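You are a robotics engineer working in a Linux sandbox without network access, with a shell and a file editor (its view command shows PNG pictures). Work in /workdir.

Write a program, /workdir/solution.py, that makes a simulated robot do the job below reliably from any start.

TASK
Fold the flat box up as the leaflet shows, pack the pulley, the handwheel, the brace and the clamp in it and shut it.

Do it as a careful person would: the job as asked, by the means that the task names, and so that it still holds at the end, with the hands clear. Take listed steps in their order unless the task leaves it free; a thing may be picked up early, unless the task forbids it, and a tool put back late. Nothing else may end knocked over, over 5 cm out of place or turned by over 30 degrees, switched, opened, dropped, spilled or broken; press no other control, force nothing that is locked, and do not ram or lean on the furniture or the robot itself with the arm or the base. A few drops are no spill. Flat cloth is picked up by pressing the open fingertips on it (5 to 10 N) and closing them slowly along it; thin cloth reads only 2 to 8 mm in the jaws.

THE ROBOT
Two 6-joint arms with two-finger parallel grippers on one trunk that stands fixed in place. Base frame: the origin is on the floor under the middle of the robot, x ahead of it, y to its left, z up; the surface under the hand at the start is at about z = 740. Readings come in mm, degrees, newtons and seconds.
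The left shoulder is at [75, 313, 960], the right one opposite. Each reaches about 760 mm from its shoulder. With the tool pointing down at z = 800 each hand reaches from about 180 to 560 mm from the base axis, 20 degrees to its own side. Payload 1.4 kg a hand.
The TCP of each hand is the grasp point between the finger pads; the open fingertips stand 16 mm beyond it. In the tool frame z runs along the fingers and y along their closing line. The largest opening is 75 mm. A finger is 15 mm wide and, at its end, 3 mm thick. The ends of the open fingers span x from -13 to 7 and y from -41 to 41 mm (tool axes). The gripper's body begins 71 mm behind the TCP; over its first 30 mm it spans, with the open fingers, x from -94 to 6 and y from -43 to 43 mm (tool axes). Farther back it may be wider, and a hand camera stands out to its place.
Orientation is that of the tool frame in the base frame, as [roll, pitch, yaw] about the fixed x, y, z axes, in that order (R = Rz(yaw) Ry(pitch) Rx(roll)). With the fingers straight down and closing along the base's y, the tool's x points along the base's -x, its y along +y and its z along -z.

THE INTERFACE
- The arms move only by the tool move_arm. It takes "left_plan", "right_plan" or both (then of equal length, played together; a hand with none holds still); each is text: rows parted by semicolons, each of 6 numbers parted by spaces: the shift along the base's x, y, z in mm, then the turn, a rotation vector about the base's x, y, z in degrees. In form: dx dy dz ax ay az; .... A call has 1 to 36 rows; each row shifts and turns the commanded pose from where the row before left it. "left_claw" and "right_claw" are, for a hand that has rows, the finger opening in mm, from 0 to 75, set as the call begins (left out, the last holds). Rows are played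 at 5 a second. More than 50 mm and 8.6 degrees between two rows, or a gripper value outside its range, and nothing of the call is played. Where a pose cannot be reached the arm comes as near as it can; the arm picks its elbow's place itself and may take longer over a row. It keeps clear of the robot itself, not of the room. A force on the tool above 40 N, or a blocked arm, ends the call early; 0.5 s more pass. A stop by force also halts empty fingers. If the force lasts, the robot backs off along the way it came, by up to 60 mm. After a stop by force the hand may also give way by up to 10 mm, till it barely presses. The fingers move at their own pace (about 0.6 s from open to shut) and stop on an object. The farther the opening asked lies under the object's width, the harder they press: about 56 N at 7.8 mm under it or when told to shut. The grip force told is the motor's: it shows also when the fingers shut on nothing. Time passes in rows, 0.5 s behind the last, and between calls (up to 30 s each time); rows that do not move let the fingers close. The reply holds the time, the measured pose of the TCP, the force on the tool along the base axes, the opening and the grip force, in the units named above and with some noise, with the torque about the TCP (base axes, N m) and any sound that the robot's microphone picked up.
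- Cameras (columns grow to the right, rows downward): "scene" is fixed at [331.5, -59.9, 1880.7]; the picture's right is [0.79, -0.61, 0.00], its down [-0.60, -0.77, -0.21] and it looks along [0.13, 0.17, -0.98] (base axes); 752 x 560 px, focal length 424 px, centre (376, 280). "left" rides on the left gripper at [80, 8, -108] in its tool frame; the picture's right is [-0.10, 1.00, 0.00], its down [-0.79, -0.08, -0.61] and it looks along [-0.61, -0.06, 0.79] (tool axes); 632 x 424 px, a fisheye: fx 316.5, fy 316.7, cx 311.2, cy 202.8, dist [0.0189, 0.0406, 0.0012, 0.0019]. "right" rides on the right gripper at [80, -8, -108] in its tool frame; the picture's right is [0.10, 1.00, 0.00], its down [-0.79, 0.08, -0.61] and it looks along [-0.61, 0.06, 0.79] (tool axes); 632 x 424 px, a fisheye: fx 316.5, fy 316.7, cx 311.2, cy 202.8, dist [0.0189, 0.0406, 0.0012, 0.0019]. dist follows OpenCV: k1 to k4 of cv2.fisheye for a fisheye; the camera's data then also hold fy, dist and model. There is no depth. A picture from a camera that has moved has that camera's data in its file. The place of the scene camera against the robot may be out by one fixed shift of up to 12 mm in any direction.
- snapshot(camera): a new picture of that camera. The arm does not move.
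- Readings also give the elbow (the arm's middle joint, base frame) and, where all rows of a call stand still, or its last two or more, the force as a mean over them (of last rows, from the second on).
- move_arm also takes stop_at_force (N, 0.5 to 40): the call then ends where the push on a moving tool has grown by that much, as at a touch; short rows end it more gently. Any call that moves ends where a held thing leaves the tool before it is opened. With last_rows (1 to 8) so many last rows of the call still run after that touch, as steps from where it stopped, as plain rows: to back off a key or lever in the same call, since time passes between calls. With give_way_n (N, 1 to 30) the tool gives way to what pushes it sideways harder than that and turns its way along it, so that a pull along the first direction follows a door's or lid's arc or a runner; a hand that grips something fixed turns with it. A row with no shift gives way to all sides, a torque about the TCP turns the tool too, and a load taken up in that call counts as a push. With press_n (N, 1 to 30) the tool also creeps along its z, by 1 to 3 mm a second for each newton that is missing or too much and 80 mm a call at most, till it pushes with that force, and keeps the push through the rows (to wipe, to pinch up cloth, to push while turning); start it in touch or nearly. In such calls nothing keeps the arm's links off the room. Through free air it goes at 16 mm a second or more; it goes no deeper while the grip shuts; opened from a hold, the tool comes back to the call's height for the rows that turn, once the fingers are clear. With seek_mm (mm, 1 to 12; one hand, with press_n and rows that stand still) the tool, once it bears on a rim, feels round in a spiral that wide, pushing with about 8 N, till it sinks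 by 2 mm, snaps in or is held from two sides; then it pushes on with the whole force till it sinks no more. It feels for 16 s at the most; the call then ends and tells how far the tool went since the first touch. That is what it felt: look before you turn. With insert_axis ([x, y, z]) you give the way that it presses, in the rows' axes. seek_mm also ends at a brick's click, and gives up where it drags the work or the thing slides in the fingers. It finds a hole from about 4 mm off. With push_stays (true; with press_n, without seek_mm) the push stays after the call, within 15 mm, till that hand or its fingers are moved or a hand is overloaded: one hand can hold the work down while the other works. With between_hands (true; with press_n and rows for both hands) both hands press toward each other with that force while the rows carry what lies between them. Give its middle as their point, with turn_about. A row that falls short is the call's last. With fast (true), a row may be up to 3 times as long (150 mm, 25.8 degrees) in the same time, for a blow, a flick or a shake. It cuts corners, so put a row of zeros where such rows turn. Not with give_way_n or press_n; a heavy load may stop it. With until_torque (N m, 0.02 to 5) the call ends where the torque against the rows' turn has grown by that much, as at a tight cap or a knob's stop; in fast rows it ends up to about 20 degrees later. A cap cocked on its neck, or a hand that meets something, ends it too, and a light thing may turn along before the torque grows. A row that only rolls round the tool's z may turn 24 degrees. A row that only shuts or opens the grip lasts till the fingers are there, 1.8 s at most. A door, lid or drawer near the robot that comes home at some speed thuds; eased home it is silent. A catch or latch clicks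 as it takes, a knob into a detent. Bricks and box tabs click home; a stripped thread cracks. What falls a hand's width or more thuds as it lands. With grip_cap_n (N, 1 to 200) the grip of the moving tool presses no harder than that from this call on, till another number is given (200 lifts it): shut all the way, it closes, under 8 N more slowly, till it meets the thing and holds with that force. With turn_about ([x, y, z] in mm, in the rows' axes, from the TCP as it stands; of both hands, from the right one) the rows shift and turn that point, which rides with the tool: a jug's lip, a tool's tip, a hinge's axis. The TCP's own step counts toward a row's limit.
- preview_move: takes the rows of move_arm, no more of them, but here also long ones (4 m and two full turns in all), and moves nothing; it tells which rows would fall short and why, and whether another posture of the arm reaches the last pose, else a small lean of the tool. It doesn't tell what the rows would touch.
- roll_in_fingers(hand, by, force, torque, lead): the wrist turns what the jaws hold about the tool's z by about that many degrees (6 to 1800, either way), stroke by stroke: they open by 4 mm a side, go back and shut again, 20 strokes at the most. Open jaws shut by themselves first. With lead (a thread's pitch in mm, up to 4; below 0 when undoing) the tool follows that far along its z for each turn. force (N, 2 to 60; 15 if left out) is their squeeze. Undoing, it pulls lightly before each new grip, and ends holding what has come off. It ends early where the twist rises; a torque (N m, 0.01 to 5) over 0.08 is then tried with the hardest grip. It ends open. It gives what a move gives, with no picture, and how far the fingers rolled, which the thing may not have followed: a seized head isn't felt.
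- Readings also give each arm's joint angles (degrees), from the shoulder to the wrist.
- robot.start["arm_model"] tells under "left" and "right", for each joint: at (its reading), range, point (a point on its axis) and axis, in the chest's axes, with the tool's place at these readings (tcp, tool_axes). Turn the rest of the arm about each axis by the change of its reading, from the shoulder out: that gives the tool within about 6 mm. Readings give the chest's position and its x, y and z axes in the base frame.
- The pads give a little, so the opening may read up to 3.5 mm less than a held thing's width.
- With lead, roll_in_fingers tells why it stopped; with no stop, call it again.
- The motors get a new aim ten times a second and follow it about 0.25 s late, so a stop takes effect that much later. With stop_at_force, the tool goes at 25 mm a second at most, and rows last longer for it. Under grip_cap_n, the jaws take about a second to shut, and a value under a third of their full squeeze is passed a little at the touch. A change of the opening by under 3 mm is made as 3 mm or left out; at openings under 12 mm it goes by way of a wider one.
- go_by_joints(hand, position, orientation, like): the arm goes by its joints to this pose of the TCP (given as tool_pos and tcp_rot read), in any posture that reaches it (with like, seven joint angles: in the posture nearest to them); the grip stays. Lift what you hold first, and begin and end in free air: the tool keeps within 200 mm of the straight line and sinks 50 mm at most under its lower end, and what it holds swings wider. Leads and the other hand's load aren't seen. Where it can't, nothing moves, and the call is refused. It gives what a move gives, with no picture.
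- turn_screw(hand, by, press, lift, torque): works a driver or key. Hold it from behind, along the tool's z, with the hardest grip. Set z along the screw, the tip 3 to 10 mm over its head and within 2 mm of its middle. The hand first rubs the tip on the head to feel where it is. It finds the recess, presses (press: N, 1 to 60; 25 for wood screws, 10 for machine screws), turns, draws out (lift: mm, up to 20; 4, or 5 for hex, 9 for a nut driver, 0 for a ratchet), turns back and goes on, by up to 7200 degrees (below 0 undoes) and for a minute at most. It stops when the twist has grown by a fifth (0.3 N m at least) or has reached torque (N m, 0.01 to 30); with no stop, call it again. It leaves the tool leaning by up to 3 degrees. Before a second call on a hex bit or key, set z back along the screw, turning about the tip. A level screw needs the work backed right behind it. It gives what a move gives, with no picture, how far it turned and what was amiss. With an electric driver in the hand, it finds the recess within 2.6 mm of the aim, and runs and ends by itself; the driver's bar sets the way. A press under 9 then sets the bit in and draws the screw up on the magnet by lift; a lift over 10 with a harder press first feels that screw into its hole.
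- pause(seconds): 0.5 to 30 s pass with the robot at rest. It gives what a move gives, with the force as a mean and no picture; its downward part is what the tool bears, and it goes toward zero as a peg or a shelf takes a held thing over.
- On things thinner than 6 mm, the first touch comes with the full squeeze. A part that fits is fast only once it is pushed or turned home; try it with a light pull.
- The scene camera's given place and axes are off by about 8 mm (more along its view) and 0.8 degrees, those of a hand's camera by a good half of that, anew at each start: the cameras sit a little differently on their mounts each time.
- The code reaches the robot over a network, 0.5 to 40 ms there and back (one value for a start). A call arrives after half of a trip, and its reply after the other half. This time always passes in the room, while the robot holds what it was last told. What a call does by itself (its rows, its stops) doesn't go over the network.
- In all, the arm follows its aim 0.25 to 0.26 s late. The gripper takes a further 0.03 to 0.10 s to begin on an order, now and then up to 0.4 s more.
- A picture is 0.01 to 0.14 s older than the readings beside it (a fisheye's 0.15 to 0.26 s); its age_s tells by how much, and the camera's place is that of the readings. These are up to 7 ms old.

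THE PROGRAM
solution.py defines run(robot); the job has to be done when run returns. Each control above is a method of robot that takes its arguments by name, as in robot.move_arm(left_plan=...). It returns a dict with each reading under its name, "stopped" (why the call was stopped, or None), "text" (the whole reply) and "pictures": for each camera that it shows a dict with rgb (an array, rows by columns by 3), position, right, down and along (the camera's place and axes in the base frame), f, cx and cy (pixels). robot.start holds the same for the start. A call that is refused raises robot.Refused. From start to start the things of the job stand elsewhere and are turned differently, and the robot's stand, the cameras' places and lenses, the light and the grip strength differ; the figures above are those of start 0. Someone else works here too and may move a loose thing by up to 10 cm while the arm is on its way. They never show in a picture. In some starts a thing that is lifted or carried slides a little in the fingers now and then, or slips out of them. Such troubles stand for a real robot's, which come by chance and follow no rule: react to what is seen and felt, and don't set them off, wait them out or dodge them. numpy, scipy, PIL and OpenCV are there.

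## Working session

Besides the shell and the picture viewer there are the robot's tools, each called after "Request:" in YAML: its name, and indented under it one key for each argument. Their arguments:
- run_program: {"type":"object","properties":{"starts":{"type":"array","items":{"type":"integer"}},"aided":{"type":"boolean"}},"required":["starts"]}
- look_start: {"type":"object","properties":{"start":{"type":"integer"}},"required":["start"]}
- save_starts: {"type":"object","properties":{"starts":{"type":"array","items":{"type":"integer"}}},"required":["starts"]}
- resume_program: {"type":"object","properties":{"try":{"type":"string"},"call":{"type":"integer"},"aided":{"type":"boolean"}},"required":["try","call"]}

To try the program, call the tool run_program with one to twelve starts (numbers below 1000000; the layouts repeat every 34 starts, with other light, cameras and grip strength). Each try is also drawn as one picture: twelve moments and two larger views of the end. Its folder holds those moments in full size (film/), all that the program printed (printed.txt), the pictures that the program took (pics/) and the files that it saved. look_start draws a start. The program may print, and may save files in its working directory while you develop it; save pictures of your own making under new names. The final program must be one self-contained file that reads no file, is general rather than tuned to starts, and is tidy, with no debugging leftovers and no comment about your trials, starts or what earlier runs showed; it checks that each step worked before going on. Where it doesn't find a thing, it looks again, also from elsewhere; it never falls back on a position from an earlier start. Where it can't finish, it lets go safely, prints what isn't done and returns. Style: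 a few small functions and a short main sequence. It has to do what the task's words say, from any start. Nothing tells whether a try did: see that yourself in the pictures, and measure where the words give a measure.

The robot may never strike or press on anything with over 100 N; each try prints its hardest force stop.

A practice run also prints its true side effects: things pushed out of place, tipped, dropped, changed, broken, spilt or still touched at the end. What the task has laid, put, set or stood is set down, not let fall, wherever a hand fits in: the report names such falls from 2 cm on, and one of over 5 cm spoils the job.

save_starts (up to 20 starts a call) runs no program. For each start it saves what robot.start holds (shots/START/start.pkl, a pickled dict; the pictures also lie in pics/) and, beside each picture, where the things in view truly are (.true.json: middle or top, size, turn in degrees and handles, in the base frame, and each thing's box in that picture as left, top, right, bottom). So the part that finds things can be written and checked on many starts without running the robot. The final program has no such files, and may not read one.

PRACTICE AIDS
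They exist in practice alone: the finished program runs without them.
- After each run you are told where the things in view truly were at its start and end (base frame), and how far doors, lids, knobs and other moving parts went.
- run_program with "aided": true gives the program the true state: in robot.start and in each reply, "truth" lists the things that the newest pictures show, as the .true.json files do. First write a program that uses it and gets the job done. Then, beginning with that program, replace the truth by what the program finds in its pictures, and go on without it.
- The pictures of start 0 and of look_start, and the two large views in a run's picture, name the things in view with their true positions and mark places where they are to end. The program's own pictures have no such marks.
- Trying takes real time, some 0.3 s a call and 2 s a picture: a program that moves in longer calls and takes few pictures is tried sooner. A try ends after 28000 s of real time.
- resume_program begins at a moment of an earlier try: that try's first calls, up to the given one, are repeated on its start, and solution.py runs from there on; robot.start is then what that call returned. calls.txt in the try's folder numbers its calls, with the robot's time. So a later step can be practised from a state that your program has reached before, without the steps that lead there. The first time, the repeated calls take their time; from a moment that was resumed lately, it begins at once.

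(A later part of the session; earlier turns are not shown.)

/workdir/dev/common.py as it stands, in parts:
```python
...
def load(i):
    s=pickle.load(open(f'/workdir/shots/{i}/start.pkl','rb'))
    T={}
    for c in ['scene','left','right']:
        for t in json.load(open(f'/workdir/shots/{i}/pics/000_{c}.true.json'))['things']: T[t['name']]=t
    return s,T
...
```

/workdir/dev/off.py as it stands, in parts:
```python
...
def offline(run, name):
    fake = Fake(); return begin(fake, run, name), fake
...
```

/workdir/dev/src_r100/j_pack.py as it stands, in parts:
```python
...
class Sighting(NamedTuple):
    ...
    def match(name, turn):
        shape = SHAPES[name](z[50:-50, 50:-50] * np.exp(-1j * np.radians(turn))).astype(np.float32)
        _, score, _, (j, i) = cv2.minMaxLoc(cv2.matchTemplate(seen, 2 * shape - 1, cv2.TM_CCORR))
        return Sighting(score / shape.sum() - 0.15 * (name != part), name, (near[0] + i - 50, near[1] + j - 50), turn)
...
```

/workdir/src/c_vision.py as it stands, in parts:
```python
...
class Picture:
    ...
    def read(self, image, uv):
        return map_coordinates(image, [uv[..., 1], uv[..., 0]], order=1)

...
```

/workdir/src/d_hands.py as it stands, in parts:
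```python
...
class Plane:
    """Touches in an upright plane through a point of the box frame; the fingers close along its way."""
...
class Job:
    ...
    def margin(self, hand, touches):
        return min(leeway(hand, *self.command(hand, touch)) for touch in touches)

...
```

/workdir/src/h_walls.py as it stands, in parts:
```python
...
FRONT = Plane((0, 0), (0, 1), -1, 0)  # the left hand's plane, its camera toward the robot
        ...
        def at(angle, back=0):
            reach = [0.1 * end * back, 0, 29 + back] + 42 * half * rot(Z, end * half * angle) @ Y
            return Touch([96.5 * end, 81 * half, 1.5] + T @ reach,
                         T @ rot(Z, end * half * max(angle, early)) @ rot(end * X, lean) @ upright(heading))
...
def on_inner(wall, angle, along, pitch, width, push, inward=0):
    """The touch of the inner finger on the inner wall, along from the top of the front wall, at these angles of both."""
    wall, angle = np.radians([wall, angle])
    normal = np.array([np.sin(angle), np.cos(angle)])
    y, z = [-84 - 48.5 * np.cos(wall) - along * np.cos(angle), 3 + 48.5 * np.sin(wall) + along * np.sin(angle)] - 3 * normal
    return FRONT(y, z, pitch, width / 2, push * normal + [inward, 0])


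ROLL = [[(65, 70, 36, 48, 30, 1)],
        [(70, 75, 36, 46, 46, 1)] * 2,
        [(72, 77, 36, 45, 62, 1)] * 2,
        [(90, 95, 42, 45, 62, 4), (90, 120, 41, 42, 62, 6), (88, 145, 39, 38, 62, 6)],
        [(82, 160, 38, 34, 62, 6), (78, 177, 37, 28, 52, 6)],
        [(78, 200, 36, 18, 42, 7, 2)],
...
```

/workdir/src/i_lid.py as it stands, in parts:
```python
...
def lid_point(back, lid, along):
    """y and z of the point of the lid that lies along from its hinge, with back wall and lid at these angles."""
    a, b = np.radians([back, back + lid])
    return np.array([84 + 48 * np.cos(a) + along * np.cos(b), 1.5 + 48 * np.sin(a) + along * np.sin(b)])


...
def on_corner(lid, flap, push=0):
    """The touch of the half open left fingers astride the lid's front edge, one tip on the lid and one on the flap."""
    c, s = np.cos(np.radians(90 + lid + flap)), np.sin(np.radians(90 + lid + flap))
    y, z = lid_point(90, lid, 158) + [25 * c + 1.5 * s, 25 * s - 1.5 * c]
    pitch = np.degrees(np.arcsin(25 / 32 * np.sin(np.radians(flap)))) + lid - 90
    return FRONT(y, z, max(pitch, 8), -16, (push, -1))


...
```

```bash
cd /workdir; for s in 18 5 8 22; do echo == $s; grep -E "^[0-9]+ (stroke|slide|choose spin)" runs/104_start$s/moves.txt | cut -c1-150 | head -42; done
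```

```text
== 18
11 slide [ 508.2 -357.5  199.3] [ 531.3 -423.6] [ 344. -296.  180.] [ 517.  -354.  -160.5]
12 stroke r [ 0 35 38] F [-2  0  0] w 66.0 g 0   
14 stroke r [ 0 35  8] F [-8  5 -1] w 66.0 g 0   
15 stroke r [52 -4  3] F [ 3 -2 -7] w 66.0 g 0 stopped in row 20 (right hand): the force on the tool passed its limit  
18 slide [ 451.2 -339.   198.8] [ 473.8 -405.2] [ 344. -296.  180.] [ 458.6 -335.6 -161. ]
19 stroke r [ 4 33 36] F [ 2  0 -1] w 66.0 g 0   
21 stroke r [ 1 34  7] F [ 3 -2  1] w 66.0 g 0   
22 stroke r [13 24  3] F [ 2 -2 -5] w 65.8 g 0 stopped in row 14 (right hand): the force on the tool passed its limit  
25 slide [ 438.  -335.3  198.8] [ 460.5 -401.6] [ 344. -296.  180.] [ 445.6 -331.6 -161. ]
26 stroke r [ 3 34 38] F [ 0  0 -1] w 65.8 g 0   
28 stroke r [ 2 35  9] F [-1  1 -1] w 65.8 g 0   
29 stroke r [107 -29   4] F [ 1 -1 -3] w 65.5 g 0 stopped in row 27 (right hand): the force on the tool passed its limit  
32 slide [ 327.7 -310.   198.9] [ 350.3 -376.3] [ 344. -296.  180.] [ 335.3 -306.4 -160.9]
33 stroke r [ 1 36 40] F [ 0  0 -1] w 65.5 g 0   
35 stroke r [ 0 37  9] F [ 1  0 -2] w 65.5 g 0   
36 stroke r [ 38 -10   4] F [ 2 -2 -4] w 65.5 g 0 stopped in row 20 (right hand): the force on the tool passed its limit  
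39 slide [ 281.1 -279.8  199.5] [ 304.4 -345.8] [ 344. -296.  180.] [ 288.9 -275.2 -160.4]
40 stroke r [ 3 34 38] F [2 0 1] w 66.0 g 0   
42 stroke r [ 2 34  8] F [-1  1 -2] w 66.0 g 0   
43 stroke r [46 17  4] F [ -1   0 -16] w 66.0 g 0   
44 stroke r [22 26 55] F [1 0 2] w 66.0 g 0   
46 slide [ 241.5 -279.5  199.3] [ 264.6 -345.5] [ 344. -296.  180.] [ 245.8 -274.8 -160.8]
47 stroke r [-3 35 36] F [ 0  1 -1] w 66.0 g 0   
49 stroke r [-3 36  8] F [-1  1 -2] w 66.0 g 0   
50 stroke r [-19  45   3] F [  5   1 -18] w 66.0 g 1   
51 stroke r [-19  43  59] F [0 0 2] w 66.0 g 0   
53 slide [ 258.4 -280.2  199.2] [ 281.3 -346.4] [ 344. -296.  180.] [ 266.  -277.6 -160.5]
54 choose spin l ['left', 30] 34
54 choose spin r ['right', 0] 21
55 stroke l [-23 -51  39] F [ 0  3 -2] w 0.0 g 38   
56 stroke r [ 23 190  38] F [ 0  0 -1] w 0.0 g 41   
58 stroke l [-23 -50  10] F [ 0  4 -3] w 0.0 g 38   
59 stroke r [ 22 189   7] F [ 1  1 -2] w 0.0 g 40   
60 stroke l [-45 -35  10] F [ 0 -3 -2] w 0.0 g 38 stopped in row 15 (right hand): the force on the tool passed its limit  
60 stroke r [ 32 190   4] F [ 2 -3 -7] w 0.5 g 3 stopped in row 15 (right hand): the force on the tool passed its limit  
== 5
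11 slide [492.8 -29.9 173.5] [484.9 -99.5] [ 345. -200.  180.] [483. -30. 174.]
12 stroke r [ 0 34 38] F [-6 -5 -1] w 65.9 g 0   
14 stroke r [ 1 36  8] F [-4 -3  0] w 65.9 g 0   
15 stroke r [ -6 124  -2] F [  0  -1 -19] w 65.9 g 0   
16 stroke r [ -9 116  43] F [-1 -1  2] w 65.9 g 0   
18 slide [ 492.  -114.8  174.1] [ 484.8 -184.4] [ 345. -200.  180.] [ 480.8 -117.   174.1]
19 stroke r [-1 32 38] F [-1 -1 -1] w 65.9 g 0   
21 stroke r [ 0 33  8] F [ 1  0 -2] w 65.9 g 0   
22 stroke r [18 47  3] F [-4 -4 -6] w 65.9 g 0 stopped in row 15 (right hand): the force on the tool passed its limit  
25 slide [ 473.6 -127.8  173.6] [ 465.8 -197.4] [ 345. -200.  180.] [ 462. -129.  174.]
25 choose spin l ['left', 20] 19
25 choose spin r ['right', 10] 55
26 stroke l [  2 -51  38] F [-5  3 -1] w 0.0 g 40   
27 stroke r [ -2 194  38] F [ 0  1 -2] w 0.0 g 43   
29 stroke l [  4 -52   8] F [ 5 -4  0] w 0.0 g 39   
30 stroke r [ -1 193   8] F [ 1  0 -2] w 0.0 g 42   
31 stroke l [  7 -49   2] F [ -5   5 -20] w 0.0 g 39   
31 stroke r [ -6 193   2] F [  0   0 -21] w 0.0 g 43   
32 stroke l [ 19 -53  44] F [ 7 -7  0] w 0.0 g 40   
32 stroke r [-16 192  51] F [0 0 1] w 0.0 g 43   
35 slide [ 472.3 -128.3  174.7] [ 465.8 -198. ] [ 345. -200.  180.] [ 462. -129.  175.]
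36 stroke r [-1 32 38] F [-2 -2 -1] w 65.9 g 0   
38 stroke r [ 2 34  6] F [-7 -3 -1] w 65.9 g 0   
39 stroke r [91 97  4] F [-2  0 -5] w 65.9 g 0 stopped in row 26 (right hand): the force on the tool passed its limit  
42 slide [ 381.5 -180.   174.1] [ 374.3 -249.6] [ 345. -200.  180.] [ 371. -180.  174.]
43 stroke r [ 0 36 38] F [-1  0 -1] w 65.9 g 0   
45 stroke r [ 2 36  8] F [-2 -1 -2] w 65.9 g 0   
46 stroke r [ 5 39  3] F [ 0  1 -7] w 65.9 g 0 stopped in row 13 (right hand): the force on the tool passed its limit  
49 slide [ 379.2 -181.9  174. ] [ 371.9 -251.5] [ 345. -200.  180.] [ 369. -182.  174.]
50 stroke r [ 1 36 37] F [0 0 0] w 65.9 g 0   
52 stroke r [ 1 35  7] F [ 0 -1 -2] w 65.9 g 0   
53 stroke r [47 66  3] F [ -2   1 -18] w 65.9 g 0   
54 stroke r [34 59 54] F [-1  0  2] w 65.9 g 0   
56 slide [ 332.  -204.7  174.2] [ 324.9 -274.4] [ 345. -200.  180.] [ 322.2 -205.8  174.3]
57 stroke r [-3 33 38] F [ 0  1 -1] w 65.9 g 0   
59 stroke r [-3 34  8] F [-2 -1 -2] w 65.9 g 0   
60 stroke r [-13  30   2] F [  3   0 -23] w 65.9 g 0   
61 stroke r [-15  28  53] F [4 1 2] w 65.9 g 0   
63 slide [ 341.2 -201.7  174.2] [ 334.1 -271.4] [ 345. -200.  180.] [ 332.2 -203.   174.1]
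106 slide [ 340.  -203.9  174.1] [ 332.9 -273.5] [ 418. -200.  180.] [ 332.4 -206.4  173.6]
107 stroke r [ 0 36 39] F [ 0  0 -2] w 65.9 g 0   
109 stroke r [ 0 36  8] F [-3 -1 -2] w 65.9 g 0   
== 8
12 stroke r [ 0 35 39] F [ 0  0 -1] w 66.0 g 0   
14 stroke r [-1 36  9] F [ 0 -1 -2] w 66.0 g 0   
15 stroke r [127  -1   3] F [  0   1 -16] w 66.0 g 0   
16 stroke r [117   5  56] F [0 0 2] w 66.0 g 0   
20 slide [ 295.  -351.7  215.7] [ 335.9 -408.5] [ 340. -224.  180.] [ 292.5 -348.1 -144. ]
21 stroke r [-2 36 39] F [ 0  0 -1] w 66.0 g 0   
23 stroke r [-3 35  8] F [-1  2 -3] w 66.0 g 0   
24 stroke r [  3 -77   3] F [  3  -1 -16] w 66.0 g 0   
25 stroke r [ -1 -66  58] F [0 1 1] w 66.0 g 0   
27 slide [ 230.4 -267.7  214.5] [ 270.  -325.4] [ 340. -224.  180.] [ 227.  -265.2 -145. ]
28 stroke r [ 15 -13 118] F [-1  0  0] w 66.0 g 0  ["right hand out of reach, approached as far as the arm can: row 9 (row 9: the arm would meet the r
29 stroke r [ 15 -13 118] F [-1  1  0] w 66.0 g 0  ["right hand out of reach, approached as far as the arm can: row 2 (row 2: the arm would meet the r
32 slide [ 229.2 -268.3  214.6] [ 269.  -325.9] [ 340. -224.  180.] [ 227. -265. -145.]
33 stroke r [-1 35 38] F [ 0  0 -2] w 66.0 g 0   
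35 stroke r [ 0 35  8] F [ 0  1 -2] w 66.0 g 0   
36 stroke r [-13  48   2] F [  1   0 -23] w 66.0 g 1   
37 stroke r [-15  48  57] F [0 0 2] w 66.0 g 0   
39 slide [ 247.4 -268.   214.1] [ 286.6 -325.9] [ 340. -224.  180.] [ 245.6 -267.4 -145.6]
40 choose spin l ['left', 30] 23
40 choose spin r ['right', -12] 24
41 stroke l [-36 -47  38] F [0 2 0] w 0.0 g 44   
42 stroke r [ 38 188  38] F [-1  0  0] w 0.0 g 44   
44 stroke l [-36 -46  12] F [ 2  6 -5] w 0.0 g 43   
45 stroke r [ 37 186   9] F [ 0  2 -1] w 0.0 g 43   
46 stroke l [-104   36    9] F [  1   1 -19] w 0.0 g 44   
46 stroke r [117 110   5] F [ -3   1 -18] w 0.0 g 43   
47 stroke l [-102   -1   35] F [1 3 1] w 0.0 g 44   
47 stroke r [101 140  44] F [ 2 -1  2] w 0.0 g 44   
50 slide [ 267.  -248.3  179.8] [ 266.7 -318.3] [ 340. -224.  180.] [ 265.2 -244.8 -179.8]
51 stroke r [ 0 32 35] F [ 0  1 -3] w 65.8 g 0   
53 stroke r [-3 33  7] F [ 1  0 -1] w 65.8 g 0   
54 stroke r [-71  13   2] F [  5  -2 -23] w 65.5 g 0   
55 stroke r [-74  10  54] F [ 0 -1  2] w 65.8 g 0   
57 slide [ 330.6 -225.8  178.2] [ 328.4 -295.7] [ 340. -224.  180.] [ 327.4 -225.   178.9]
100 slide [ 327.1 -231.1  177.8] [ 324.3 -301. ] [ 409. -256.  180.] [ 327.2 -230.8  177.9]
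101 stroke r [-1 34 38] F [ 0  0 -1] w 65.8 g 0   
103 stroke r [-1 34  8] F [ 0 -1 -2] w 65.8 g 0   
104 stroke r [-80  54   2] F [  3   1 -23] w 65.5 g 0   
105 stroke r [-83  55  50] F [2 0 1] w 65.8 g 0   
107 slide [ 402.6 -250.7  178.9] [ 401.2 -320.7] [ 409. -256.  180.] [ 401.6 -251.   178.9]
== 22
11 slide [ 320.6 -254.9  166.3] [ 304.  -322.9] [ 345. -208.  180.] [ 325.  -260.1  166.3]
12 stroke r [-1 35 38] F [ 0  1 -2] w 65.9 g 0   
14 stroke r [ 0 34  8] F [-1  0 -2] w 65.9 g 0   
15 stroke r [49 51  3] F [ -2  -1 -17] w 65.9 g 0   
16 stroke r [39 47 57] F [-1 -1  2] w 65.9 g 0   
18 slide [ 272.  -262.6  166.6] [ 255.8 -330.7] [ 345. -208.  180.] [ 276.  -267.   166.9]
19 choose spin l ['left', 20] 23
19 choose spin r ['right', -12] 15
20 stroke l [  9 -52  35] F [-2  3  0] w 0.0 g 34   
21 stroke r [-11 190  38] F [-1  0 -1] w 0.0 g 45   
23 stroke l [  9 -52  14] F [ -5   6 -10] w 0.0 g 34   
24 stroke r [-10 191   8] F [ 1  0 -1] w 0.0 g 45   
25 stroke l [ 25 -46  13] F [  2   0 -20] w 0.0 g 33   
25 stroke r [-26 186   3] F [  5  -3 -22] w 0.0 g 44   
26 stroke l [ 38 -47  55] F [0 0 0] w 0.0 g 34   
26 stroke r [-39 186  49] F [1 0 1] w 0.0 g 45   
29 slide [ 267.1 -261.7  172. ] [ 257.3 -331. ] [ 345. -208.  180.] [ 271.4 -266.2  172. ]
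29 choose spin l ['left', 20] 29
29 choose spin r ['right', -12] 18
30 stroke l [  3 -53  36] F [-1  0 -2] w 0.0 g 34   
31 stroke r [ -5 190  39] F [ 0 -1  0] w 0.0 g 44   
33 stroke l [  3 -53  14] F [ -3   3 -12] w 0.0 g 34   
34 stroke r [ -4 190   8] F [ 0  0 -2] w 0.0 g 45   
35 stroke l [ 11 -50  13] F [  2   0 -21] w 0.0 g 34   
35 stroke r [ -7 187   3] F [  2  -4 -23] w 0.0 g 44   
36 stroke l [ 21 -51  55] F [ 0 -1  2] w 0.0 g 33   
36 stroke r [-22 190  49] F [ 3 -1  2] w 0.0 g 45   
39 slide [ 264.7 -261.5  173.4] [ 256.7 -331. ] [ 345. -208.  180.] [ 269.7 -265.9  173.4]
39 choose spin l ['left', 20] 30
39 choose spin r ['right', -12] 19
40 stroke l [  1 -49  36] F [-1 -1 -1] w 0.0 g 33   
41 stroke r [ -3 189  37] F [ 0  0 -1] w 0.0 g 44   
43 stroke l [  4 -53  15] F [  1  -4 -12] w 0.0 g 34   
44 stroke r [ -2 190   8] F [ 1 -1 -2] w 0.0 g 44   
45 stroke l [ 10 -51  12] F [  1   3 -20] w 0.0 g 33   
45 stroke r [ -4 188   3] F [  2  -3 -23] w 0.0 g 44   
46 stroke l [ 19 -53  55] F [ 1 -1  1] w 0.0 g 34   
46 stroke r [-16 191  49] F [0 0 2] w 0.0 g 44   
49 slide [ 263.4 -260.7  174.3] [ 256.5 -330.3] [ 345. -208.  180.] [ 268.  -265.1  174.6]
50 stroke r [ 1 32 36] F [-1  1 -2] w 66.3 g 0   
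52 stroke r [-1 33  7] F [ 1  1 -2] w 66.3 g 0   
53 stroke r [-75 -25   2] F [  4   1 -21] w 66.3 g 0   
```

View /workdir/runs/104_start1/film.png

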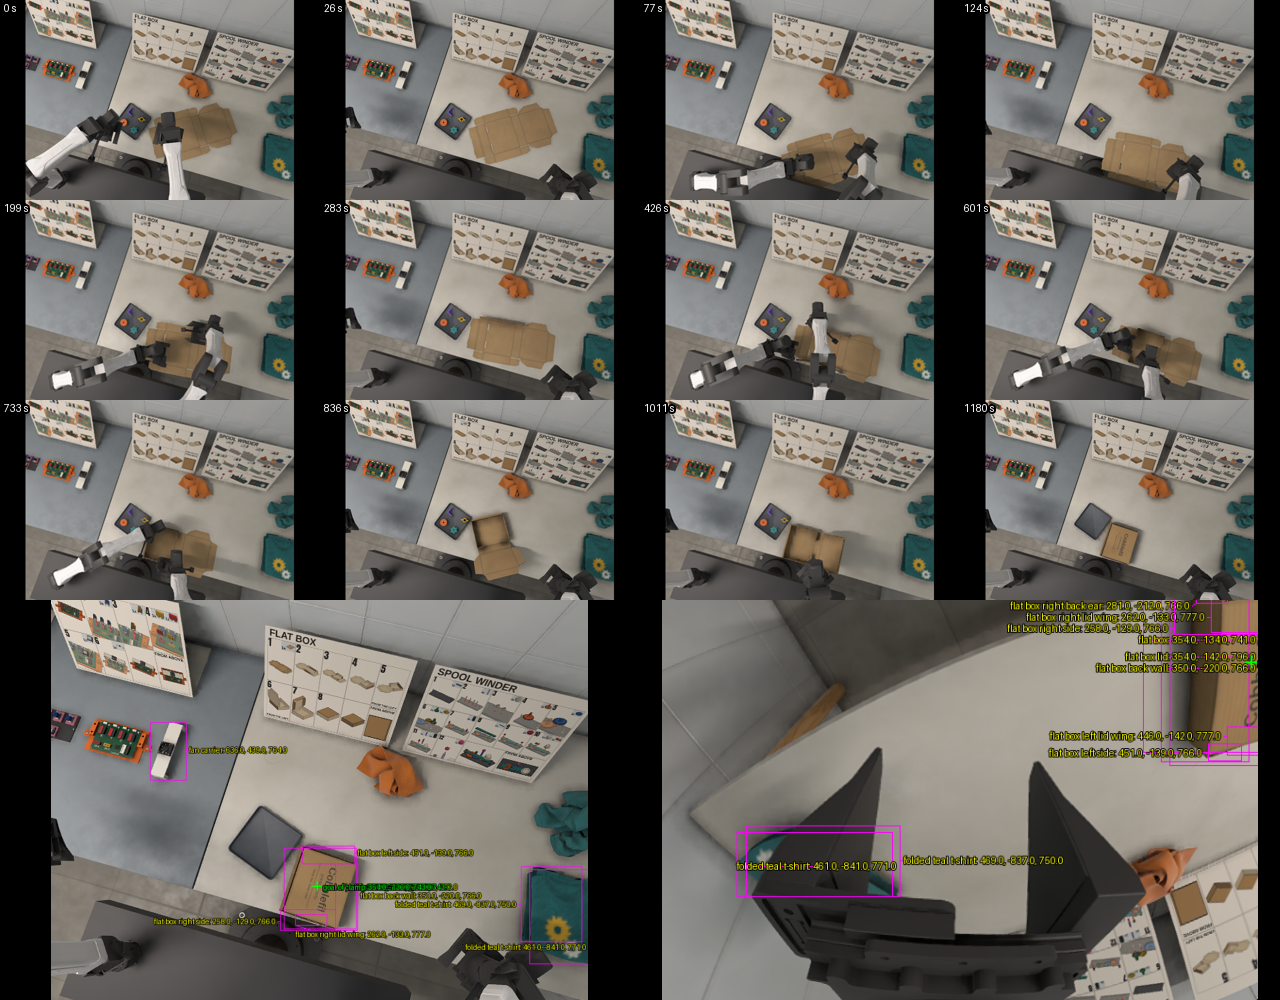

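```bash
cd /workdir; awk '$1>=100 && $1<=222' runs/104_start3/moves.txt | cut -c1-190
```

```text
100 spin l [ 121 -637  173] F [0 2 0] w 0.0 g 43   
101 spin r [-16 367 171] F [ 2 -1 -1] w 0.0 g 42   
102 slide [ 292.  -141.8  174. ] [ 284.6 -211.4] [ 345. -200.  180.] [ 284. -142.  174.]
102 choose spin l ['left', 10] 49
102 choose spin r ['right', -12] 33
103 stroke l [  2 -48  36] F [-1  0 -2] w 0.0 g 42   
104 stroke r [ -8 186  40] F [ 1  0 -2] w 0.0 g 42   
105 look right 0.99/0.5 [ 292.1 -141.7  174. ] err [ 8.1 -0.1  0.2] 
106 stroke l [  6 -51   8] F [-1  1 -1] w 0.0 g 42   
107 stroke r [  0 191   9] F [ 0  0 -1] w 0.0 g 42   
108 stroke l [  9 -51   4] F [ -1   3 -21] w 0.0 g 42   
108 stroke r [  0 191   4] F [  7   0 -21] w 0.0 g 42   
108 
109 stroke l [ 21 -52  51] F [1 0 1] w 0.0 g 42   
109 stroke r [-14 191  50] F [0 1 0] w 0.0 g 42   
110 spin l [ 119 -635  170] F [1 2 0] w 0.0 g 42   
111 spin r [-14 366 170] F [ 3 -2 -1] w 0.0 g 42   
112 slide [ 291.2 -141.6  174.1] [ 284.  -211.2] [ 345. -200.  180.] [ 283. -142.  174.]
113 stroke r [-2 34 41] F [ 0  0 -2] w 65.8 g 0   
114 look right 0.98/0.5 [ 290.8 -141.7  174.2] err [ 7.6 -0.1 -0.1] 
115 stroke r [-3 35  8] F [ 0  0 -2] w 65.8 g 0   
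116 stroke r [-55  82   3] F [  3   1 -24] w 65.6 g 0   
116 
117 stroke r [-61  87  54] F [1 0 1] w 65.8 g 0   
118 drag r [ 54 -19 123] F [2 0 0] w 65.8 g 0   
119 look right 0.95/0.5 [ 332.6 -191.1  175.9] err [ 5.2 -2.7 -0.3] 
119 slide [ 332.6 -191.1  175.9] [ 327.5 -260.9] [ 345. -200.  180.] [ 327.4 -188.4  176.2]
120 stroke r [ 1 41 32] F [ 0 -1 -1] w 65.8 g 0   
121 look right 1.00/0.5 [ 333.3 -190.6  175.9] err [ 5.9 -2.2 -0.3] 
122 stroke r [ 1 38  8] F [ 1 -1 -1] w 65.8 g 0   
123 stroke r [-4 43  2] F [  3   1 -23] w 65.8 g 0   
123 
124 stroke r [-10  44  53] F [ 2 -1  2] w 65.8 g 0   
125 drag r [ 56 -21 122] F [2 0 1] w 65.8 g 0   
126 look right 0.96/0.5 [ 337.5 -195.1  175.9] err [ 4.1 -3.1  0.2] 
126 slide [ 337.5 -195.1  175.9] [ 332.5 -264.9] [ 345. -200.  180.] [ 333.4 -192.   175.7]
127 calibrate_left r [ 62 319 182] F [-1  1  1] w 65.8 g 0   
128 calibrate l [  57 -148  148] F [-3  3  1] w 75.0 g 0   
129 look left [ 337.  -195.1  175.9] err [ 4.  -3.1 -0.1] 
130 calibrate l [ -27 -176  146] F [ 3 -1  0] w 75.0 g 0   
131 look left [ 337.6 -195.6  175.6] err [ 4.6 -3.6 -0.4] 
132 calibrate l [102 -74 151] F [ 1 -2  0] w 75.0 g 0   
133 look left [ 337.4 -195.4  175.6] err [ 4.4 -3.4 -0.4] 
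133 == calibrate left t=349 [ 333. -192.  176.] {}
133 choose fold_side r [12, 20, 18, 1] 22
133 choose pin l [0, 0] 62
134 pin l [ 37 -72  60] F [ 0  0 -1] w 75.0 g 0   
135 look left 1.00/0.5 [ 337.5 -195.3  175.7] err [ 4.1 -3.3 -0.1] 
136 pin l [ 44 -68  -5] F [ -1   2 -30] w 74.9 g 0   
137 fold_side r [-116   47   30] F [ 0  1 -1] w 74.8 g 0   
138 look right 0.82/6 [ 342.8 -197.3  175.2] err [ 8.8 -2.3 -0.6] 
139 feel r [-114   49    8] F [ 0  1 -3] w 74.8 g 0   
140 feel r [-114   47    7] F [ 0  0 -9] w 74.8 g 0   
140 level 0.8
141 fold_side r [-115   47   22] F [-4  1 -2] w 74.8 g 0   
142 bite r [-109   48    2] F [ -7  -5 -23] w 74.2 g 0   
143 bite r [-115   47    1] F [  4  -1 -19] w 57.3 g 9   
144 bite r [-110   47    3] F [  8   0 -19] w 56.2 g 10   {'far side': 8}
145 bite r [-109   47    6] F [  8  -1 -21] w 55.2 g 12   {'far side': 15}
146 bite r [-108   46    7] F [  6  -6 -22] w 54.8 g 11   {'far side': 20}
147 bite r [-108   46   10] F [  5  -3 -21] w 51.8 g 9   {'far side': 27}
148 let_go r [-127   44   20] F [-1  0 -1] w 74.8 g 0   {'far side': 7}
149 bite r [-110   47    2] F [ -6  -2 -20] w 74.2 g 0   
150 bite r [-114   46    1] F [  4  -3 -18] w 59.5 g 6   
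151 bite r [-109   46    3] F [  4  -1 -19] w 57.1 g 11   {'far side': 16}
152 bite r [-108   45    6] F [  6  -1 -18] w 55.5 g 10   {'far side': 23}
153 bite r [-108   46    8] F [  7  -1 -20] w 54.1 g 10   {'far side': 28}
154 bite r [-108   45   10] F [  5  -2 -22] w 51.1 g 9   {'far side': 35}
155 let_go r [-124   45   19] F [-4  0 -1] w 75.0 g 0   {'far side': 11}
156 push_over r [-119   45    9] F [ 6 -1  0] w 60.1 g 1   
157 push_over r [-110   45   10] F [ 5 -1 -3] w 60.5 g 3   
158 push_over r [-104   46   25] F [ 9 -1  1] w 60.6 g 3   {'far side': 31}
158 push 40 8 felt 43 g 3.0  [ 333.6 -196.   175.4]
159 push_over r [-71  46  38] F [5 0 0] w 60.4 g 2   {'far side': 78}
159 push 71 7.6 felt 87 g 1.7  [ 333.  -196.4  175.1]
160 push_over r [-50  46  31] F [ 6 -1  0] w 60.5 g 3   {'far side': 118}
160 push 115 6.4 felt 116 g 3.0  [ 333.  -196.6  175.1]
161 push_over r [-43  47  24] F [ 6  0 -4] w 60.4 g 2   {'far side': 135}
161 push 138 6.3 felt 132 g 1.9  [ 333.  -196.6  175.1]
162 push_over r [-42  46  24] F [ 3 -2 -6] w 60.3 g 2   {'far front ear': -2, 'far back ear': -2}
162 push 138 7.0 felt 134 g 2.1  [ 333.  -196.6  175.1]
163 push_over r [-42  46  24] F [ 8 -2 -5] w 60.4 g 2   
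163 push 138 7.5 felt 134 g 2.1  [ 333.  -196.6  175.1]
164 push_over r [-42  46  23] F [ 3 -1 -8] w 60.4 g 2   {'far side': 137, 'far front ear': -4, 'far back ear': -4}
164 push 138 7.9 felt 135 g 2.3  [ 333.  -196.6  175.1]
166 push_over r [-85  47  96] F [-1  0  1] w 60.0 g 0   {'far side': 81, 'far front ear': -1, 'far back ear': -1}
167 unpin l [ 41 -87  80] F [ 2 -3  2] w 75.0 g 0   
168 unpin l [ 150 -689  182] F [ 0  1 -1] w 75.0 g 0   
169 measure_fold r [ 17 136 129] F [ 2  0 -2] w 0.0 g 38   
170 look right 0.96/0.5 [ 341.  -198.4  174.7] err [ 8.  -1.  -0.3] 
170 far side 82 truly 81.4
170 == fold side far side t=442 [ 333.  -197.4  175.1] {'far side': 81}
170 slide [ 341.  -198.4  174.7] [ 334.6 -268.1] [ 409. -192.  180.] [ 333.  -197.4  175.1]
171 stroke r [ 0 36 40] F [ 0  0 -1] w 65.6 g 0   
172 look right 0.91/0.5 [ 341.3 -198.3  174.7] err [ 8.3 -0.9 -0.3] 
173 stroke r [ 0 36  8] F [ 0 -1 -2] w 65.6 g 0   
174 stroke r [-66  22   2] F [  2   1 -23] w 65.5 g 0   
174 
175 stroke r [-67  23  50] F [-3 -1  1] w 65.6 g 0   
176 drag r [ 62 -23 121] F [2 0 0] w 65.6 g 0   
177 look right 0.99/0.5 [ 401.4 -189.5  175.4] err [ 8.2 -0.5 -0.3] 
177 slide [ 401.4 -189.5  175.4] [ 395.9 -259.2] [ 409. -192.  180.] [ 393.2 -189.   175.7]
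177 choose fold_side r [12, 20, -18, 1] 19
178 fold_side r [123 331 182] F [-1  0  2] w 65.6 g 0   
178 choose pin l [0, 0] 51
179 pin l [-36 -72  60] F [-2  2 -1] w 75.0 g 0   
180 look left 1.00/0.5 [ 400.4 -190.1  175.5] err [ 7.2 -1.1 -0.2] 
181 pin l [-33 -67  -7] F [ -6   3 -27] w 74.8 g 0   
182 fold_side r [119  45  28] F [ 0  0 -2] w 74.6 g 0   
183 look right 1.00/0.5 [ 401.6 -189.9  175.4] err [ 7.4  0.5 -0. ] 
184 feel r [122  47  10] F [ 0  0 -1] w 74.6 g 0   
185 feel r [119  46   8] F [ -3   1 -10] w 74.4 g 0   
185 level 1.6
186 fold_side r [119  46  21] F [3 0 1] w 74.6 g 0   
187 bite r [118  48   1] F [  2   0 -29] w 74.2 g 0   
188 bite r [119  48   1] F [ -2   1 -27] w 56.9 g 9   
189 bite r [115  47   6] F [ -9   0 -19] w 54.9 g 13   {'near side': 7}
190 bite r [114  47   9] F [ -8   0 -21] w 54.6 g 12   {'near side': 14}
191 bite r [113  47  10] F [ -8   0 -22] w 54.2 g 9   {'near side': 18}
192 bite r [112  47  12] F [ -7   0 -24] w 53.1 g 10   {'near side': 25}
193 let_go r [131  46  18] F [ 2 -1  2] w 75.0 g 0   {'near side': 6}
194 bite r [119  49   1] F [  5  -2 -32] w 74.5 g 0   
195 bite r [119  50   1] F [ -1   0 -27] w 57.0 g 9   
196 bite r [115  48   6] F [ -9   1 -15] w 54.3 g 9   {'near side': 12}
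197 bite r [114  49   8] F [ -9   0 -26] w 53.7 g 14   {'near side': 19}
198 bite r [113  48  10] F [ -9   0 -18] w 53.1 g 11   {'near side': 24}
199 bite r [112  49  13] F [ -7  -2 -23] w 51.6 g 10   {'near side': 31}
200 let_go r [132  46  18] F [3 0 3] w 74.6 g 0   {'near side': 10}
201 push_over r [122  47   8] F [ -6  -1 -26] w 59.6 g 0   
202 push_over r [110  45  10] F [-6 -2 -8] w 60.2 g 3   
203 push_over r [102  48  27] F [-9 -2  2] w 60.3 g 3   {'near side': 30}
203 push 40 8 felt 46 g 3.0  [ 397.  -192.   175.9]
204 push_over r [90 49 37] F [-5 -1 -3] w 60.3 g 4   {'near side': 52}
204 push 74 7.4 felt 64 g 3.6  [ 397.6 -192.2  176.2]
205 push_over r [83 49 37] F [-13  -1  -8] w 60.5 g 5   {'near side': 60}
205 push 92 8.5 felt 72 g 5.2  [ 397.6 -192.2  176.2]
206 push_over r [36 44 42] F [-6  0 -1] w 60.0 g 2   {'near side': 129}
206 push 100 10.5 felt 129 g 1.9  [ 398.2 -192.2  176.2]
207 push_over r [24 43 29] F [ -3  -1 -16] w 59.8 g 1   {'near side': 148, 'near front ear': -29, 'near back ear': -29}
207 push 138 9.3 felt 147 g 1.4  [ 398.2 -192.2  176.2]
209 push_over r [83 46 96] F [ 0 -1  2] w 59.6 g 0   {'near side': 90, 'near front ear': -23, 'near back ear': -23}
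210 unpin l [-38 -88  79] F [-1  0  2] w 75.0 g 0   
211 unpin l [ 202 -679  182] F [1 2 0] w 75.0 g 0   
212 measure_fold r [-17 136 131] F [-3  0  0] w 0.0 g 42   
213 look right 0.84/None [ 404.7 -195.   176. ] err [ 6.3 -2.  -0.1] {'near front ear': (0, -23), 'near back ear': (0, -23)}
213 near side 90 truly 89.6
213 == fold side near side t=551 [ 398.4 -193.   176. ] {'near side': 90, 'far side': 81, 'near front ear': -23, 'near back ear': -23}
213 choose hold_wall r [[96, 50], [1, 0], 1, -30] 24
214 hold_wall r [104  52  79] F [ 0  1 -1] w 55.8 g 0   
215 look right 0.48/None [ 404.7 -195.   176. ] err [ 6.3 -2.  -0.1] {'near front ear': (0, -23), 'near back ear': (0, -23)}
215 MISHAP fold ear far front ear the box is not as expected  [ 398.4 -193.   176. ]
216 withdraw r [103  77 141] F [2 1 2] w 74.8 g 0   
217 withdraw r [132 322 183] F [ 0  0 -1] w 74.8 g 0   
218 choose hold_wall r [[96, 50], [1, 0], 1, -30] 24
219 hold_wall r [105  53  80] F [ 0  0 -1] w 55.8 g 0   
220 look right 0.47/None [ 404.7 -193.3  175.9] err [ 6.3 -0.3 -0.1] {'near front ear': (0, -23), 'near back ear': (0, -23)}
220 MISHAP fold ear far front ear the box is not as expected  [ 398.4 -193.   176. ]
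221 withdraw r [104  78 142] F [0 0 2] w 74.8 g 0   
222 withdraw r [128 325 185] F [ 0  0 -2] w 74.8 g 0   
```

```bash
cd /workdir; cat dev/off.py dev/w7.py | cut -c1-220; ls shots | head -50; grep -E "shut|home|out |tuck|die|take" runs/104_start1/moves.txt | tail -32 | cut -c1-200
```

```text
"""offline helpers: exec'd after the sources"""
import glob, json, pickle, os, sys
os.chdir('/tmp')
for f in sorted(glob.glob('/workdir/src/*.py')): exec(open(f).read())
exec(open('/workdir/dev/tail.py').read())
os.chdir('/workdir')
_LOG = _V = sys.stdout
def shot(path):
    d = json.load(open(path[:-4] + '.json')); d['rgb'] = cv2.imread(path)[..., ::-1].copy(); return d
class Fake:
    Refused = Exception; start = {}
    def snapshot(s, camera): return {'pictures': {camera: shot(s.path)}}
def offline(run, name):
    fake = Fake(); return begin(fake, run, name), fake
def overlay(job, pic, name='view/o.jpg'):
    im = np.ascontiguousarray(pic.data['rgb'][..., ::-1]); im = cv2.resize(im, None, fx=2, fy=2)
    for u, v in job.belief.project(pic, job.box.rims()[0]): cv2.circle(im, (int(2 * u + 1), int(2 * v + 1)), 1, (0, 0, 255), -1)
    cv2.imwrite(name, im); return im
exec(open('/workdir/dev/off.py').read())
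job,fake=offline('100_start1','raise lid')
trace_choice=lambda *a:0
job.belief.x[17:]=0
def wing(name):
    end = np.sign(PANELS[name][1][0])
    def swing(tilt, rise):
        def at(angle, back=0):
            folds = {name: angle, 'back': job.box.fold['back'] + rise * min(angle / 93, 1)}
            return astride(job, name, folds, [119.5 * end, 253 + back, 0], -R @ Y, -end * R @ X)
        R = rot(Z, -end * tilt)
        return at
    f=lambda *o: [swing(*o)(0, 52), swing(*o)(93,52), *map(swing(*o), np.linspace(0, 155, 6))]
    return max((round(job.margin('right',f(*o))),o) for o in product((30, 20, 45, 10, 0), (0, 20, 40)))
def hold():
    return max(round(job.margin('left',[Plane(*pl)(x, z, 0) for x, z in ((10, 80), (10, 18), (0, 18))])) for pl in HOLDS['left'])
print(job.box.fold['back'],job.box.fold['lid'])
for y in (-80,-170,-220):
  for yaw in (120,132,145):
    out=[]
    for x in (410,440,470,500):
        job.belief.x[:3]=x,y,yaw
        f,n=wing('far wing'),wing('near wing')
        out.append('%d: h%d f%d n%d%s'%(x,hold(),f[0],n[0],n[1]))
    print(y,yaw,' | '.join(out))
0
1
10
11
12
13
14
15
16
17
18
19
2
20
21
22
23
24
25
26
27
28
29
3
30
31
32
33
4
5
6
7
8
9
318 bend r [120 201 129] F [-1 -1 -1] w 59.8 g 0  ["right hand out of reach, approached as far as the arm can: row 4 (row 4: the arm would meet the robot's body; "] 
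319 bend r [120 202 129] F [-1  1  0] w 2.2 g 51  ["right hand out of reach, approached as far as the arm can: row 1 (row 1: the arm would meet the robot's body; "] 
417 shut l [   1 -135  132] F [ 0 -1  2] w 32.0 g 0   
419 shut r [-3 53 63] F [ 2 -1  0] w 74.5 g 0   
420 shut l [  0 -73  94] F [ 3 -3  0] w 32.0 g 0   {'lid': 71}
420 take  [ 349. -139. -180.]
421 shut l [  1 -67  89] F [ 2  0 -1] w 32.0 g 1   {'lid': 73, 'flap': 72}
421 shut r [ 0 54 62] F [ 0  0 -1] w 74.9 g 0   {'lid': 73, 'flap': 72}
421 die  [ 350. -140. -180.]
422 shut l [ -1 -55  89] F [-2  4 -2] w 32.0 g 1   {'back': 86, 'lid': 76, 'flap': 94, 'near back ear': 90}
422 shut r [ 1 55 61] F [ 2 -4  0] w 74.9 g 1   {'back': 86, 'lid': 76, 'flap': 94, 'near back ear': 90}
422 die  [ 351. -140.  180.]
423 shut l [ -2 -43  86] F [-2  8 -3] w 32.4 g 2   {'flap': 119}
423 shut r [ 1 55 61] F [ 0 -6  2] w 74.9 g 2   {'flap': 119}
423 die  [ 352. -141.  179.]
424 shut l [ -2 -55  63] F [ 1  3 -1] w 32.0 g 1   {'lid': 84, 'flap': 108}
424 tuck  [ 351. -139.  179.]
425 shut l [  2 -69  64] F [ 4 -5  2] w 32.0 g 0   {'flap': 91}
425 out  [ 351. -129.  178.]
426 shut l [ -2 -63  67] F [ 4 -4  0] w 32.0 g 0  ['left hand out of reach, approached as far as the arm can: row 1 (row 1: joint 4 at its end (1 is at the should'] {'lid': 87}
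426 home  [ 349. -126.  179.]
428 shut r [  0 107 131] F [-1  1  2] w 74.5 g 0   
429 shut l [ -1 -65  66] F [2 0 0] w 32.0 g 0  ['left hand out of reach, approached as far as the arm can: row 1 (row 1: joint 4 at its end (1 is at the should'] 
430 shut l [  95 -648  186] F [ 1  1 -1] w 32.0 g 0   {'lid': 89}
433 shut r [ 88 364 181] F [-2  2  1] w 74.5 g 0   
433 == shut t=1180 [ 354.3 -134.   177. ] {'front': 89, 'rim': 92, 'inner': 87, 'back': 87, 'lid': 89, 'flap': 90, 'near side': 90, 'far side': 90, 'near wing': 90, 'far wing': 91, 'near front ear': 9
```

```bash
cd /workdir; awk '$1>=385 && $1<=403' runs/104_start24/moves.txt | cut -c1-200; ls runs/104_start24/pics | tail -30
```

```text
385 pack l [43 30 82] F [0 0 1] w 74.5 g 0   
386 handwheel 0.92 handwheel [ 354. -110.] 330 [361.0, -107.0, 752.0]
386 == pack handwheel t=1072 [ 402.4  -76.8 -179.7] {'front': 89, 'rim': 91, 'inner': 88, 'back': 36, 'lid': 11, 'flap': 58, 'near side': 89, 'far side': 89, 'near wing': 90, 'far wing': 92, 'near fro
387 find_part l [-125 -247  127] F [2 0 0] w 74.5 g 0   
388 brace 0.89 brace [630. 135.] 171 [634.0, 137.0, 753.0]
388 choose plan_grip l [[-15, 0, 0], 180, 40, 30, 90] 6
389 pack l [-247 -207   66] F [-6  2 -1] w 74.5 g 0   
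390 brace 0.9 brace [633. 135.] 174 [634.0, 137.0, 753.0]
390 choose plan_grip l [[-15, 0, 0], 180, 40, 40, 90] 45
391 pack l [-252 -211   12] F [-3  2  0] w 62.6 g 0   
392 pack l [-253 -211   12] F [ 1  0 -1] w 39.1 g 50   
393 pack l [-251 -213   66] F [ 2 -1  2] w 39.1 g 50   
394 pack l [ 41 -21  70] F [ 2 -2  2] w 39.1 g 50   
395 pack l [ 47 -18  13] F [ 0  1 -1] w 39.1 g 50   
395 laid 39.1 [-0.2  0.7 -0.9] {'name': 'brace', 'centre': [357.0, -39.0, 755.0], 'size': [40.0, 40.0, 18.0], 'yaw': 90.0, 'tilt': 0, 'foot_top_z': [746.0, 764.0]}
396 pack l [ 47 -18  12] F [-1  1 -1] w 51.0 g 0   
397 pack l [ 45 -17  86] F [0 0 3] w 51.0 g 0   
398 pack l [ 45 -17  86] F [ 3 -1  0] w 75.1 g 0   
399 brace 0.14 brace [351. -45.] 0 [357.0, -39.0, 752.0]
399 MISHAP pack brace the brace is not in the box  [ 402.4  -76.8 -179.7]
400 withdraw l [ 48 -46 143] F [ 1 -2  1] w 75.1 g 0   
401 withdraw l [ 149 -575  183] F [ 0  0 -2] w 75.1 g 0   
403 find_part l [103 -94 128] F [-2  2 -1] w 75.1 g 0   
423_left.json
423_left.png
425_left.json
425_left.png
427_left.json
427_left.png
437_left.json
437_left.png
439_left.json
439_left.png
441_left.json
441_left.png
450_left.json
450_left.png
453_scene.json
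453_scene.png
455_left.json
455_left.png
457_left.json
457_left.png
459_left.json
459_left.png
468_left.json
468_left.png
470_left.json
470_left.png
477_left.json
477_left.png
492_right.json
492_right.png
```

```bash
cd /workdir; for d in runs/100_* runs/104_*; do echo -n "$d: "; python3 - $d <<'E'
import sys,re,json,glob,numpy as np
d=sys.argv[1]; s=d.split('start')[1]
T={}
for f in glob.glob('/workdir/shots/%s/pics/*.true.json'%s):
    j=json.load(open(f)); j=j if isinstance(j,list) else j.get('things',j)
    for t in j: T[t['name']]=t.get('centre')
out=[]
for p in ('pulley','handwheel','brace','clamp'):
    for l in open(d+'/log.txt'):
        m=re.match(r'\d+ %s .*\[(-?[\d.]+), (-?[\d.]+), [\d.]+\]'%p,l)
        if m and p in T: out.append(round(float(np.hypot(float(m[1])-T[p][0],float(m[2])-T[p][1])))); break
print(out, [l.split()[1] for l in open(d+'/log.txt') if ' laid ' in l and float(l.split()[2])<15])
E
done; grep -l -i "slid\|slipped\|left the tool" runs/10[04]*/moves.txt | head -20; grep -h "left the tool" runs/10[04]*/moves.txt | cut -c1-120
```

```text
runs/100_start1: [] []
runs/100_start2: [0, 0, 0, 0] []
runs/100_start29: [0, 0, 0, 0] []
runs/100_start32: [0, 0, 0, 0] []
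runs/100_start4: [0, 2, 2, 2] []
runs/100_start5: [] []
runs/104_start0: [0, 0, 0, 0] []
runs/104_start1: [0, 0, 1, 19] []
runs/104_start13: [0, 4, 4, 4] []
runs/104_start17: [0, 0, 0, 0] []
runs/104_start18: [] []
runs/104_start22: [0, 0, 0, 0] []
runs/104_start24: [0, 0, 0, 0] []
runs/104_start3: [] []
runs/104_start5: [0, 0, 0, 0] []
runs/104_start8: [0, 0, 0, 0] []
runs/100_start1/moves.txt
runs/100_start2/moves.txt
runs/100_start29/moves.txt
runs/100_start32/moves.txt
runs/100_start4/moves.txt
runs/100_start5/moves.txt
runs/104_start0/moves.txt
runs/104_start1/moves.txt
runs/104_start13/moves.txt
runs/104_start17/moves.txt
runs/104_start18/moves.txt
runs/104_start22/moves.txt
runs/104_start24/moves.txt
runs/104_start3/moves.txt
runs/104_start5/moves.txt
runs/104_start8/moves.txt
231 roll_front l [  1 -73  25] F [ 0  1 -2] w 20.5 g 4 stopped in row 3 (left hand): the held thing left the tool; the c
258 roll_front l [ -4 -71  30] F [ 3 -1  1] w 33.0 g 2 stopped in row 1 (left hand): the held thing left the tool; the c
266 roll_front l [  2 -73  24] F [ 0  1 -2] w 20.5 g 3 stopped in row 3 (left hand): the held thing left the tool; the c
384 roll_front l [  0 -70  31] F [ 0  1 -3] w 33.1 g 2 stopped in row 2 (left hand): the held thing left the tool; the c
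247 roll_front l [  1 -73  27] F [-2  1 -2] w 20.7 g 4 stopped in row 3 (left hand): the held thing left the tool; the c
253 roll_front l [ -1 -69  29] F [ 0  1 -2] w 33.1 g 2 stopped in row 1 (left hand): the held thing left the tool; the c
```

```bash
cd /workdir; cat dev/stops.py; python3 dev/stops.py 104 2>&1 | tail -30 | cut -c1-220; for s in 0 1 13 17 22 24 5 8; do grep -h "choose bend_on_lid" runs/104_start$s/moves.txt | tr '\n' ';'; grep -h "== fold wing near" runs/104_start$s/log.txt | cut -c1-70;  done
```

```text
exec(open('/workdir/dev/off.py').read())
for d in sorted(sum((glob.glob(f'runs/{p}_start*') for p in sys.argv[1:]),[])):
    try: log=pickle.load(open(d+'/log.pkl','rb'))
    except: continue
    ns={int(l.split()[0]):l for l in open(d+'/log.txt') if "robot's body" in l}
    seen=set()
    for n,fn,h,q,qa,F,tip in log:
        if n in ns and ('right hand' in ns[n])==(h=='right') and fn not in seen:
            seen.add(fn)
            p,R=fk(h,q); B=p+BULK@R.T; w=p-R@WRIST_TO_TCP; base=np.array([60,300*SIDE[h]])
            dist=np.linalg.norm(B[:,:2]-base,axis=1); k=dist.argmin(); tr=np.maximum(B[:,0]-TRUNK_FRONT,B[:,2]-TRUNK_TOP)
            print(d[5:],n,fn,h[0],'q',q.round().astype(int),'tcp',p.round().astype(int),'wrist',w.round().astype(int),'r',round(np.linalg.norm(w[:2]-base)),'base',round(dist[k]),k,B[k].round().astype(int),'trunk',round(tr.min()),tr.argmin())
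104_start0 330 bend r q [ 85 -11 151  25 129 -42] tcp [ 204 -125  883] wrist [  76 -110  997] r 191 base 140 2 [ 179 -225  983] trunk 22 5
104_start1 318 bend r q [ 84 -24 158  30 129 -35] tcp [ 198 -165  883] wrist [  75 -150 1002] r 151 base 109 2 [ 165 -272  973] trunk 31 5
104_start13 337 bend r q [ 81  -7 151  19 131 -53] tcp [ 225 -112  884] wrist [ 91 -99 991] r 204 base 164 10 [ 137 -155  931] trunk 14 5
104_start22 455 bend r q [ 83  -8 151  19 132 -48] tcp [ 219 -116  884] wrist [  84 -102  989] r 200 base 156 2 [ 190 -214  985] trunk 15 5
104_start8 28 stroke r q [ 11 -13 141  52  91  19] tcp [ 206 -260  873] wrist [ 249 -265 1040] r 192 base 73 2 [ 109 -245  977] trunk 40 0
104_start8 318 bend r q [ 78 -24 158  29 124 -39] tcp [ 206 -172  877] wrist [  92 -151 1004] r 152 base 112 10 [ 117 -204  930] trunk 30 1
311 choose bend_on_lid r [30, 0] 11;327 choose bend_on_lid r [20, 0] 14;353 choose bend_on_lid r [-15, 1] 14;337 == fold wing near wing t=940 [450. -74. 131.] {'front': 89, 'rim':
299 choose bend_on_lid r [30, 0] 12;315 choose bend_on_lid r [10, 20] 8;341 choose bend_on_lid r [-15, 1] 9;325 == fold wing near wing t=937 [ 448.  -176.   118.4] {'front': 89, 
318 choose bend_on_lid r [30, 0] 12;334 choose bend_on_lid r [20, 0] 10;360 choose bend_on_lid r [-15, 1] 16;344 == fold wing near wing t=971 [467. -76. 130.] {'front': 89, 'rim':
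261 choose bend_on_lid r [30, 0] 14;277 choose bend_on_lid r [20, 0] 15;302 choose bend_on_lid r [-15, 1] 18;286 == fold wing near wing t=805 [467.1 -76.  130.8] {'front': 89, 'ri
437 choose bend_on_lid r [30, 0] 15;453 choose bend_on_lid r [20, 0] 9;478 choose bend_on_lid r [-15, 1] 11;462 == fold wing near wing t=1320 [472.1 -85.3 128.5] {'front': 89, 'r
299 choose bend_on_lid r [30, 0] 14;315 choose bend_on_lid r [20, 0] 11;340 choose bend_on_lid r [-15, 1] 19;324 == fold wing near wing t=936 [460.7 -73.3 130.3] {'front': 89, 'ri
305 choose bend_on_lid r [30, 0] 9;321 choose bend_on_lid r [20, 0] 15;347 choose bend_on_lid r [-15, 1] 17;331 == fold wing near wing t=921 [445.9 -78.3 131.1] {'front': 89, 'ri
299 choose bend_on_lid r [30, 0] 10;315 choose bend_on_lid r [10, 20] 14;341 choose bend_on_lid r [-15, 1] 9;325 == fold wing near wing t=923 [ 453.4 -178.2  117.6] {'front': 89, 
```

```bash
cd /workdir; cp -r src dev/src_r104; cat > /tmp/w8.py <<'E'
exec(open('/workdir/dev/off.py').read())
job,fake=offline('104_start1','pack clamp')
trace_choice=lambda *a:0
job.belief.x[17:]=0
def on_lid2(at,lid, pitch, push):
    y, z = lid_point(90, lid, 131)
    return at(y, z + 1, pitch, 16, (0, -push))
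for y in (-80,-134,-180,-230):
  for x in (340,370,400):
    job.belief.x[:3]=x,y,180
    print(x,y,'corner',round(job.margin('left',[on_corner(50,58),on_corner(70,120,7),on_corner(79.5,108,5)])),'view',round(job.margin('left',[FRONT(-135, 135, 35)])),
      'lean',{l:round(job.margin('left',[on_lid2(Plane((0,0),(0,1),-1,l),91,-8,6),on_lid2(Plane((0,0),(0,1),-1,l),81,-5,2)])) for l in (0,10,20,30,40)},
      'roll',round(job.margin('left',[on_inner(*p) for st in ROLL for p in st])), 'seat', round(job.margin('left',[FRONT(-76, 17, -8, 5),FRONT(-61, 80, 0, 20)])))
E
python3 /tmp/w8.py; grep -h "slide" runs/104_start18/log.txt | head -1; cat dev/maps.py | cut -c1-200
```

```text
340 -80 corner 22 view 54 lean {0: 22, 10: 33, 20: 38, 30: 24, 40: 14} roll 43 seat 29
370 -80 corner 18 view 50 lean {0: 17, 10: 30, 20: 42, 30: 53, 40: 44} roll 43 seat 25
400 -80 corner 10 view 46 lean {0: 8, 10: 26, 20: 39, 30: 52, 40: 54} roll 42 seat 19
340 -134 corner 14 view 57 lean {0: 8, 10: 23, 20: 34, 30: 24, 40: 15} roll 45 seat 19
370 -134 corner 4 view 53 lean {0: -29, 10: 17, 20: 31, 30: 43, 40: 44} roll 41 seat 8
400 -134 corner -50 view 49 lean {0: -89, 10: -3, 20: 27, 30: 41, 40: 53} roll 35 seat -38
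340 -180 corner -29 view 58 lean {0: -81, 10: -10, 20: 20, 30: 25, 40: 15} roll 39 seat -25
370 -180 corner -83 view 54 lean {0: -134, 10: -58, 20: 6, 30: 31, 40: 44} roll 33 seat -80
400 -180 corner -141 view 49 lean {0: -191, 10: -110, 20: -29, 30: 17, 40: 44} roll 11 seat -138
340 -230 corner -141 view 57 lean {0: -204, 10: -138, 20: -73, 30: -11, 40: 15} roll 16 seat -147
370 -230 corner -192 view 53 lean {0: -254, 10: -183, 20: -113, 30: -44, 40: 8} roll -11 seat -199
400 -230 corner -247 view 47 lean {0: -306, 10: -231, 20: -155, 30: -81, 40: -8} roll -71 seat -253
11 slide [ 508.2 -357.5  199.3] [ 531.3 -423.6] [ 344. -296.  180.] [ 517.  -354.  -160.5]
exec(open('/workdir/dev/off.py').read())
ims=[]
for s in range(34):
    d=shot(f'shots/{s}/pics/000_scene.png'); b=Belief(); pic=b.picture('scene',d)
    im=b.from_above(pic,d['rgb'])[..., ::-1][::-1,::-1].copy()
    im=im[:225]
    cv2.putText(im,str(s),(4,20),0,0.7,(0,255,255),2)
    ims.append(im)
ims+= [ims[0]*0]*2
for k in range(3):
    cv2.imwrite(f'view/m{k}.jpg',np.vstack([np.hstack(ims[12*k+4*r:12*k+4*r+4]) for r in range(3)]))
```

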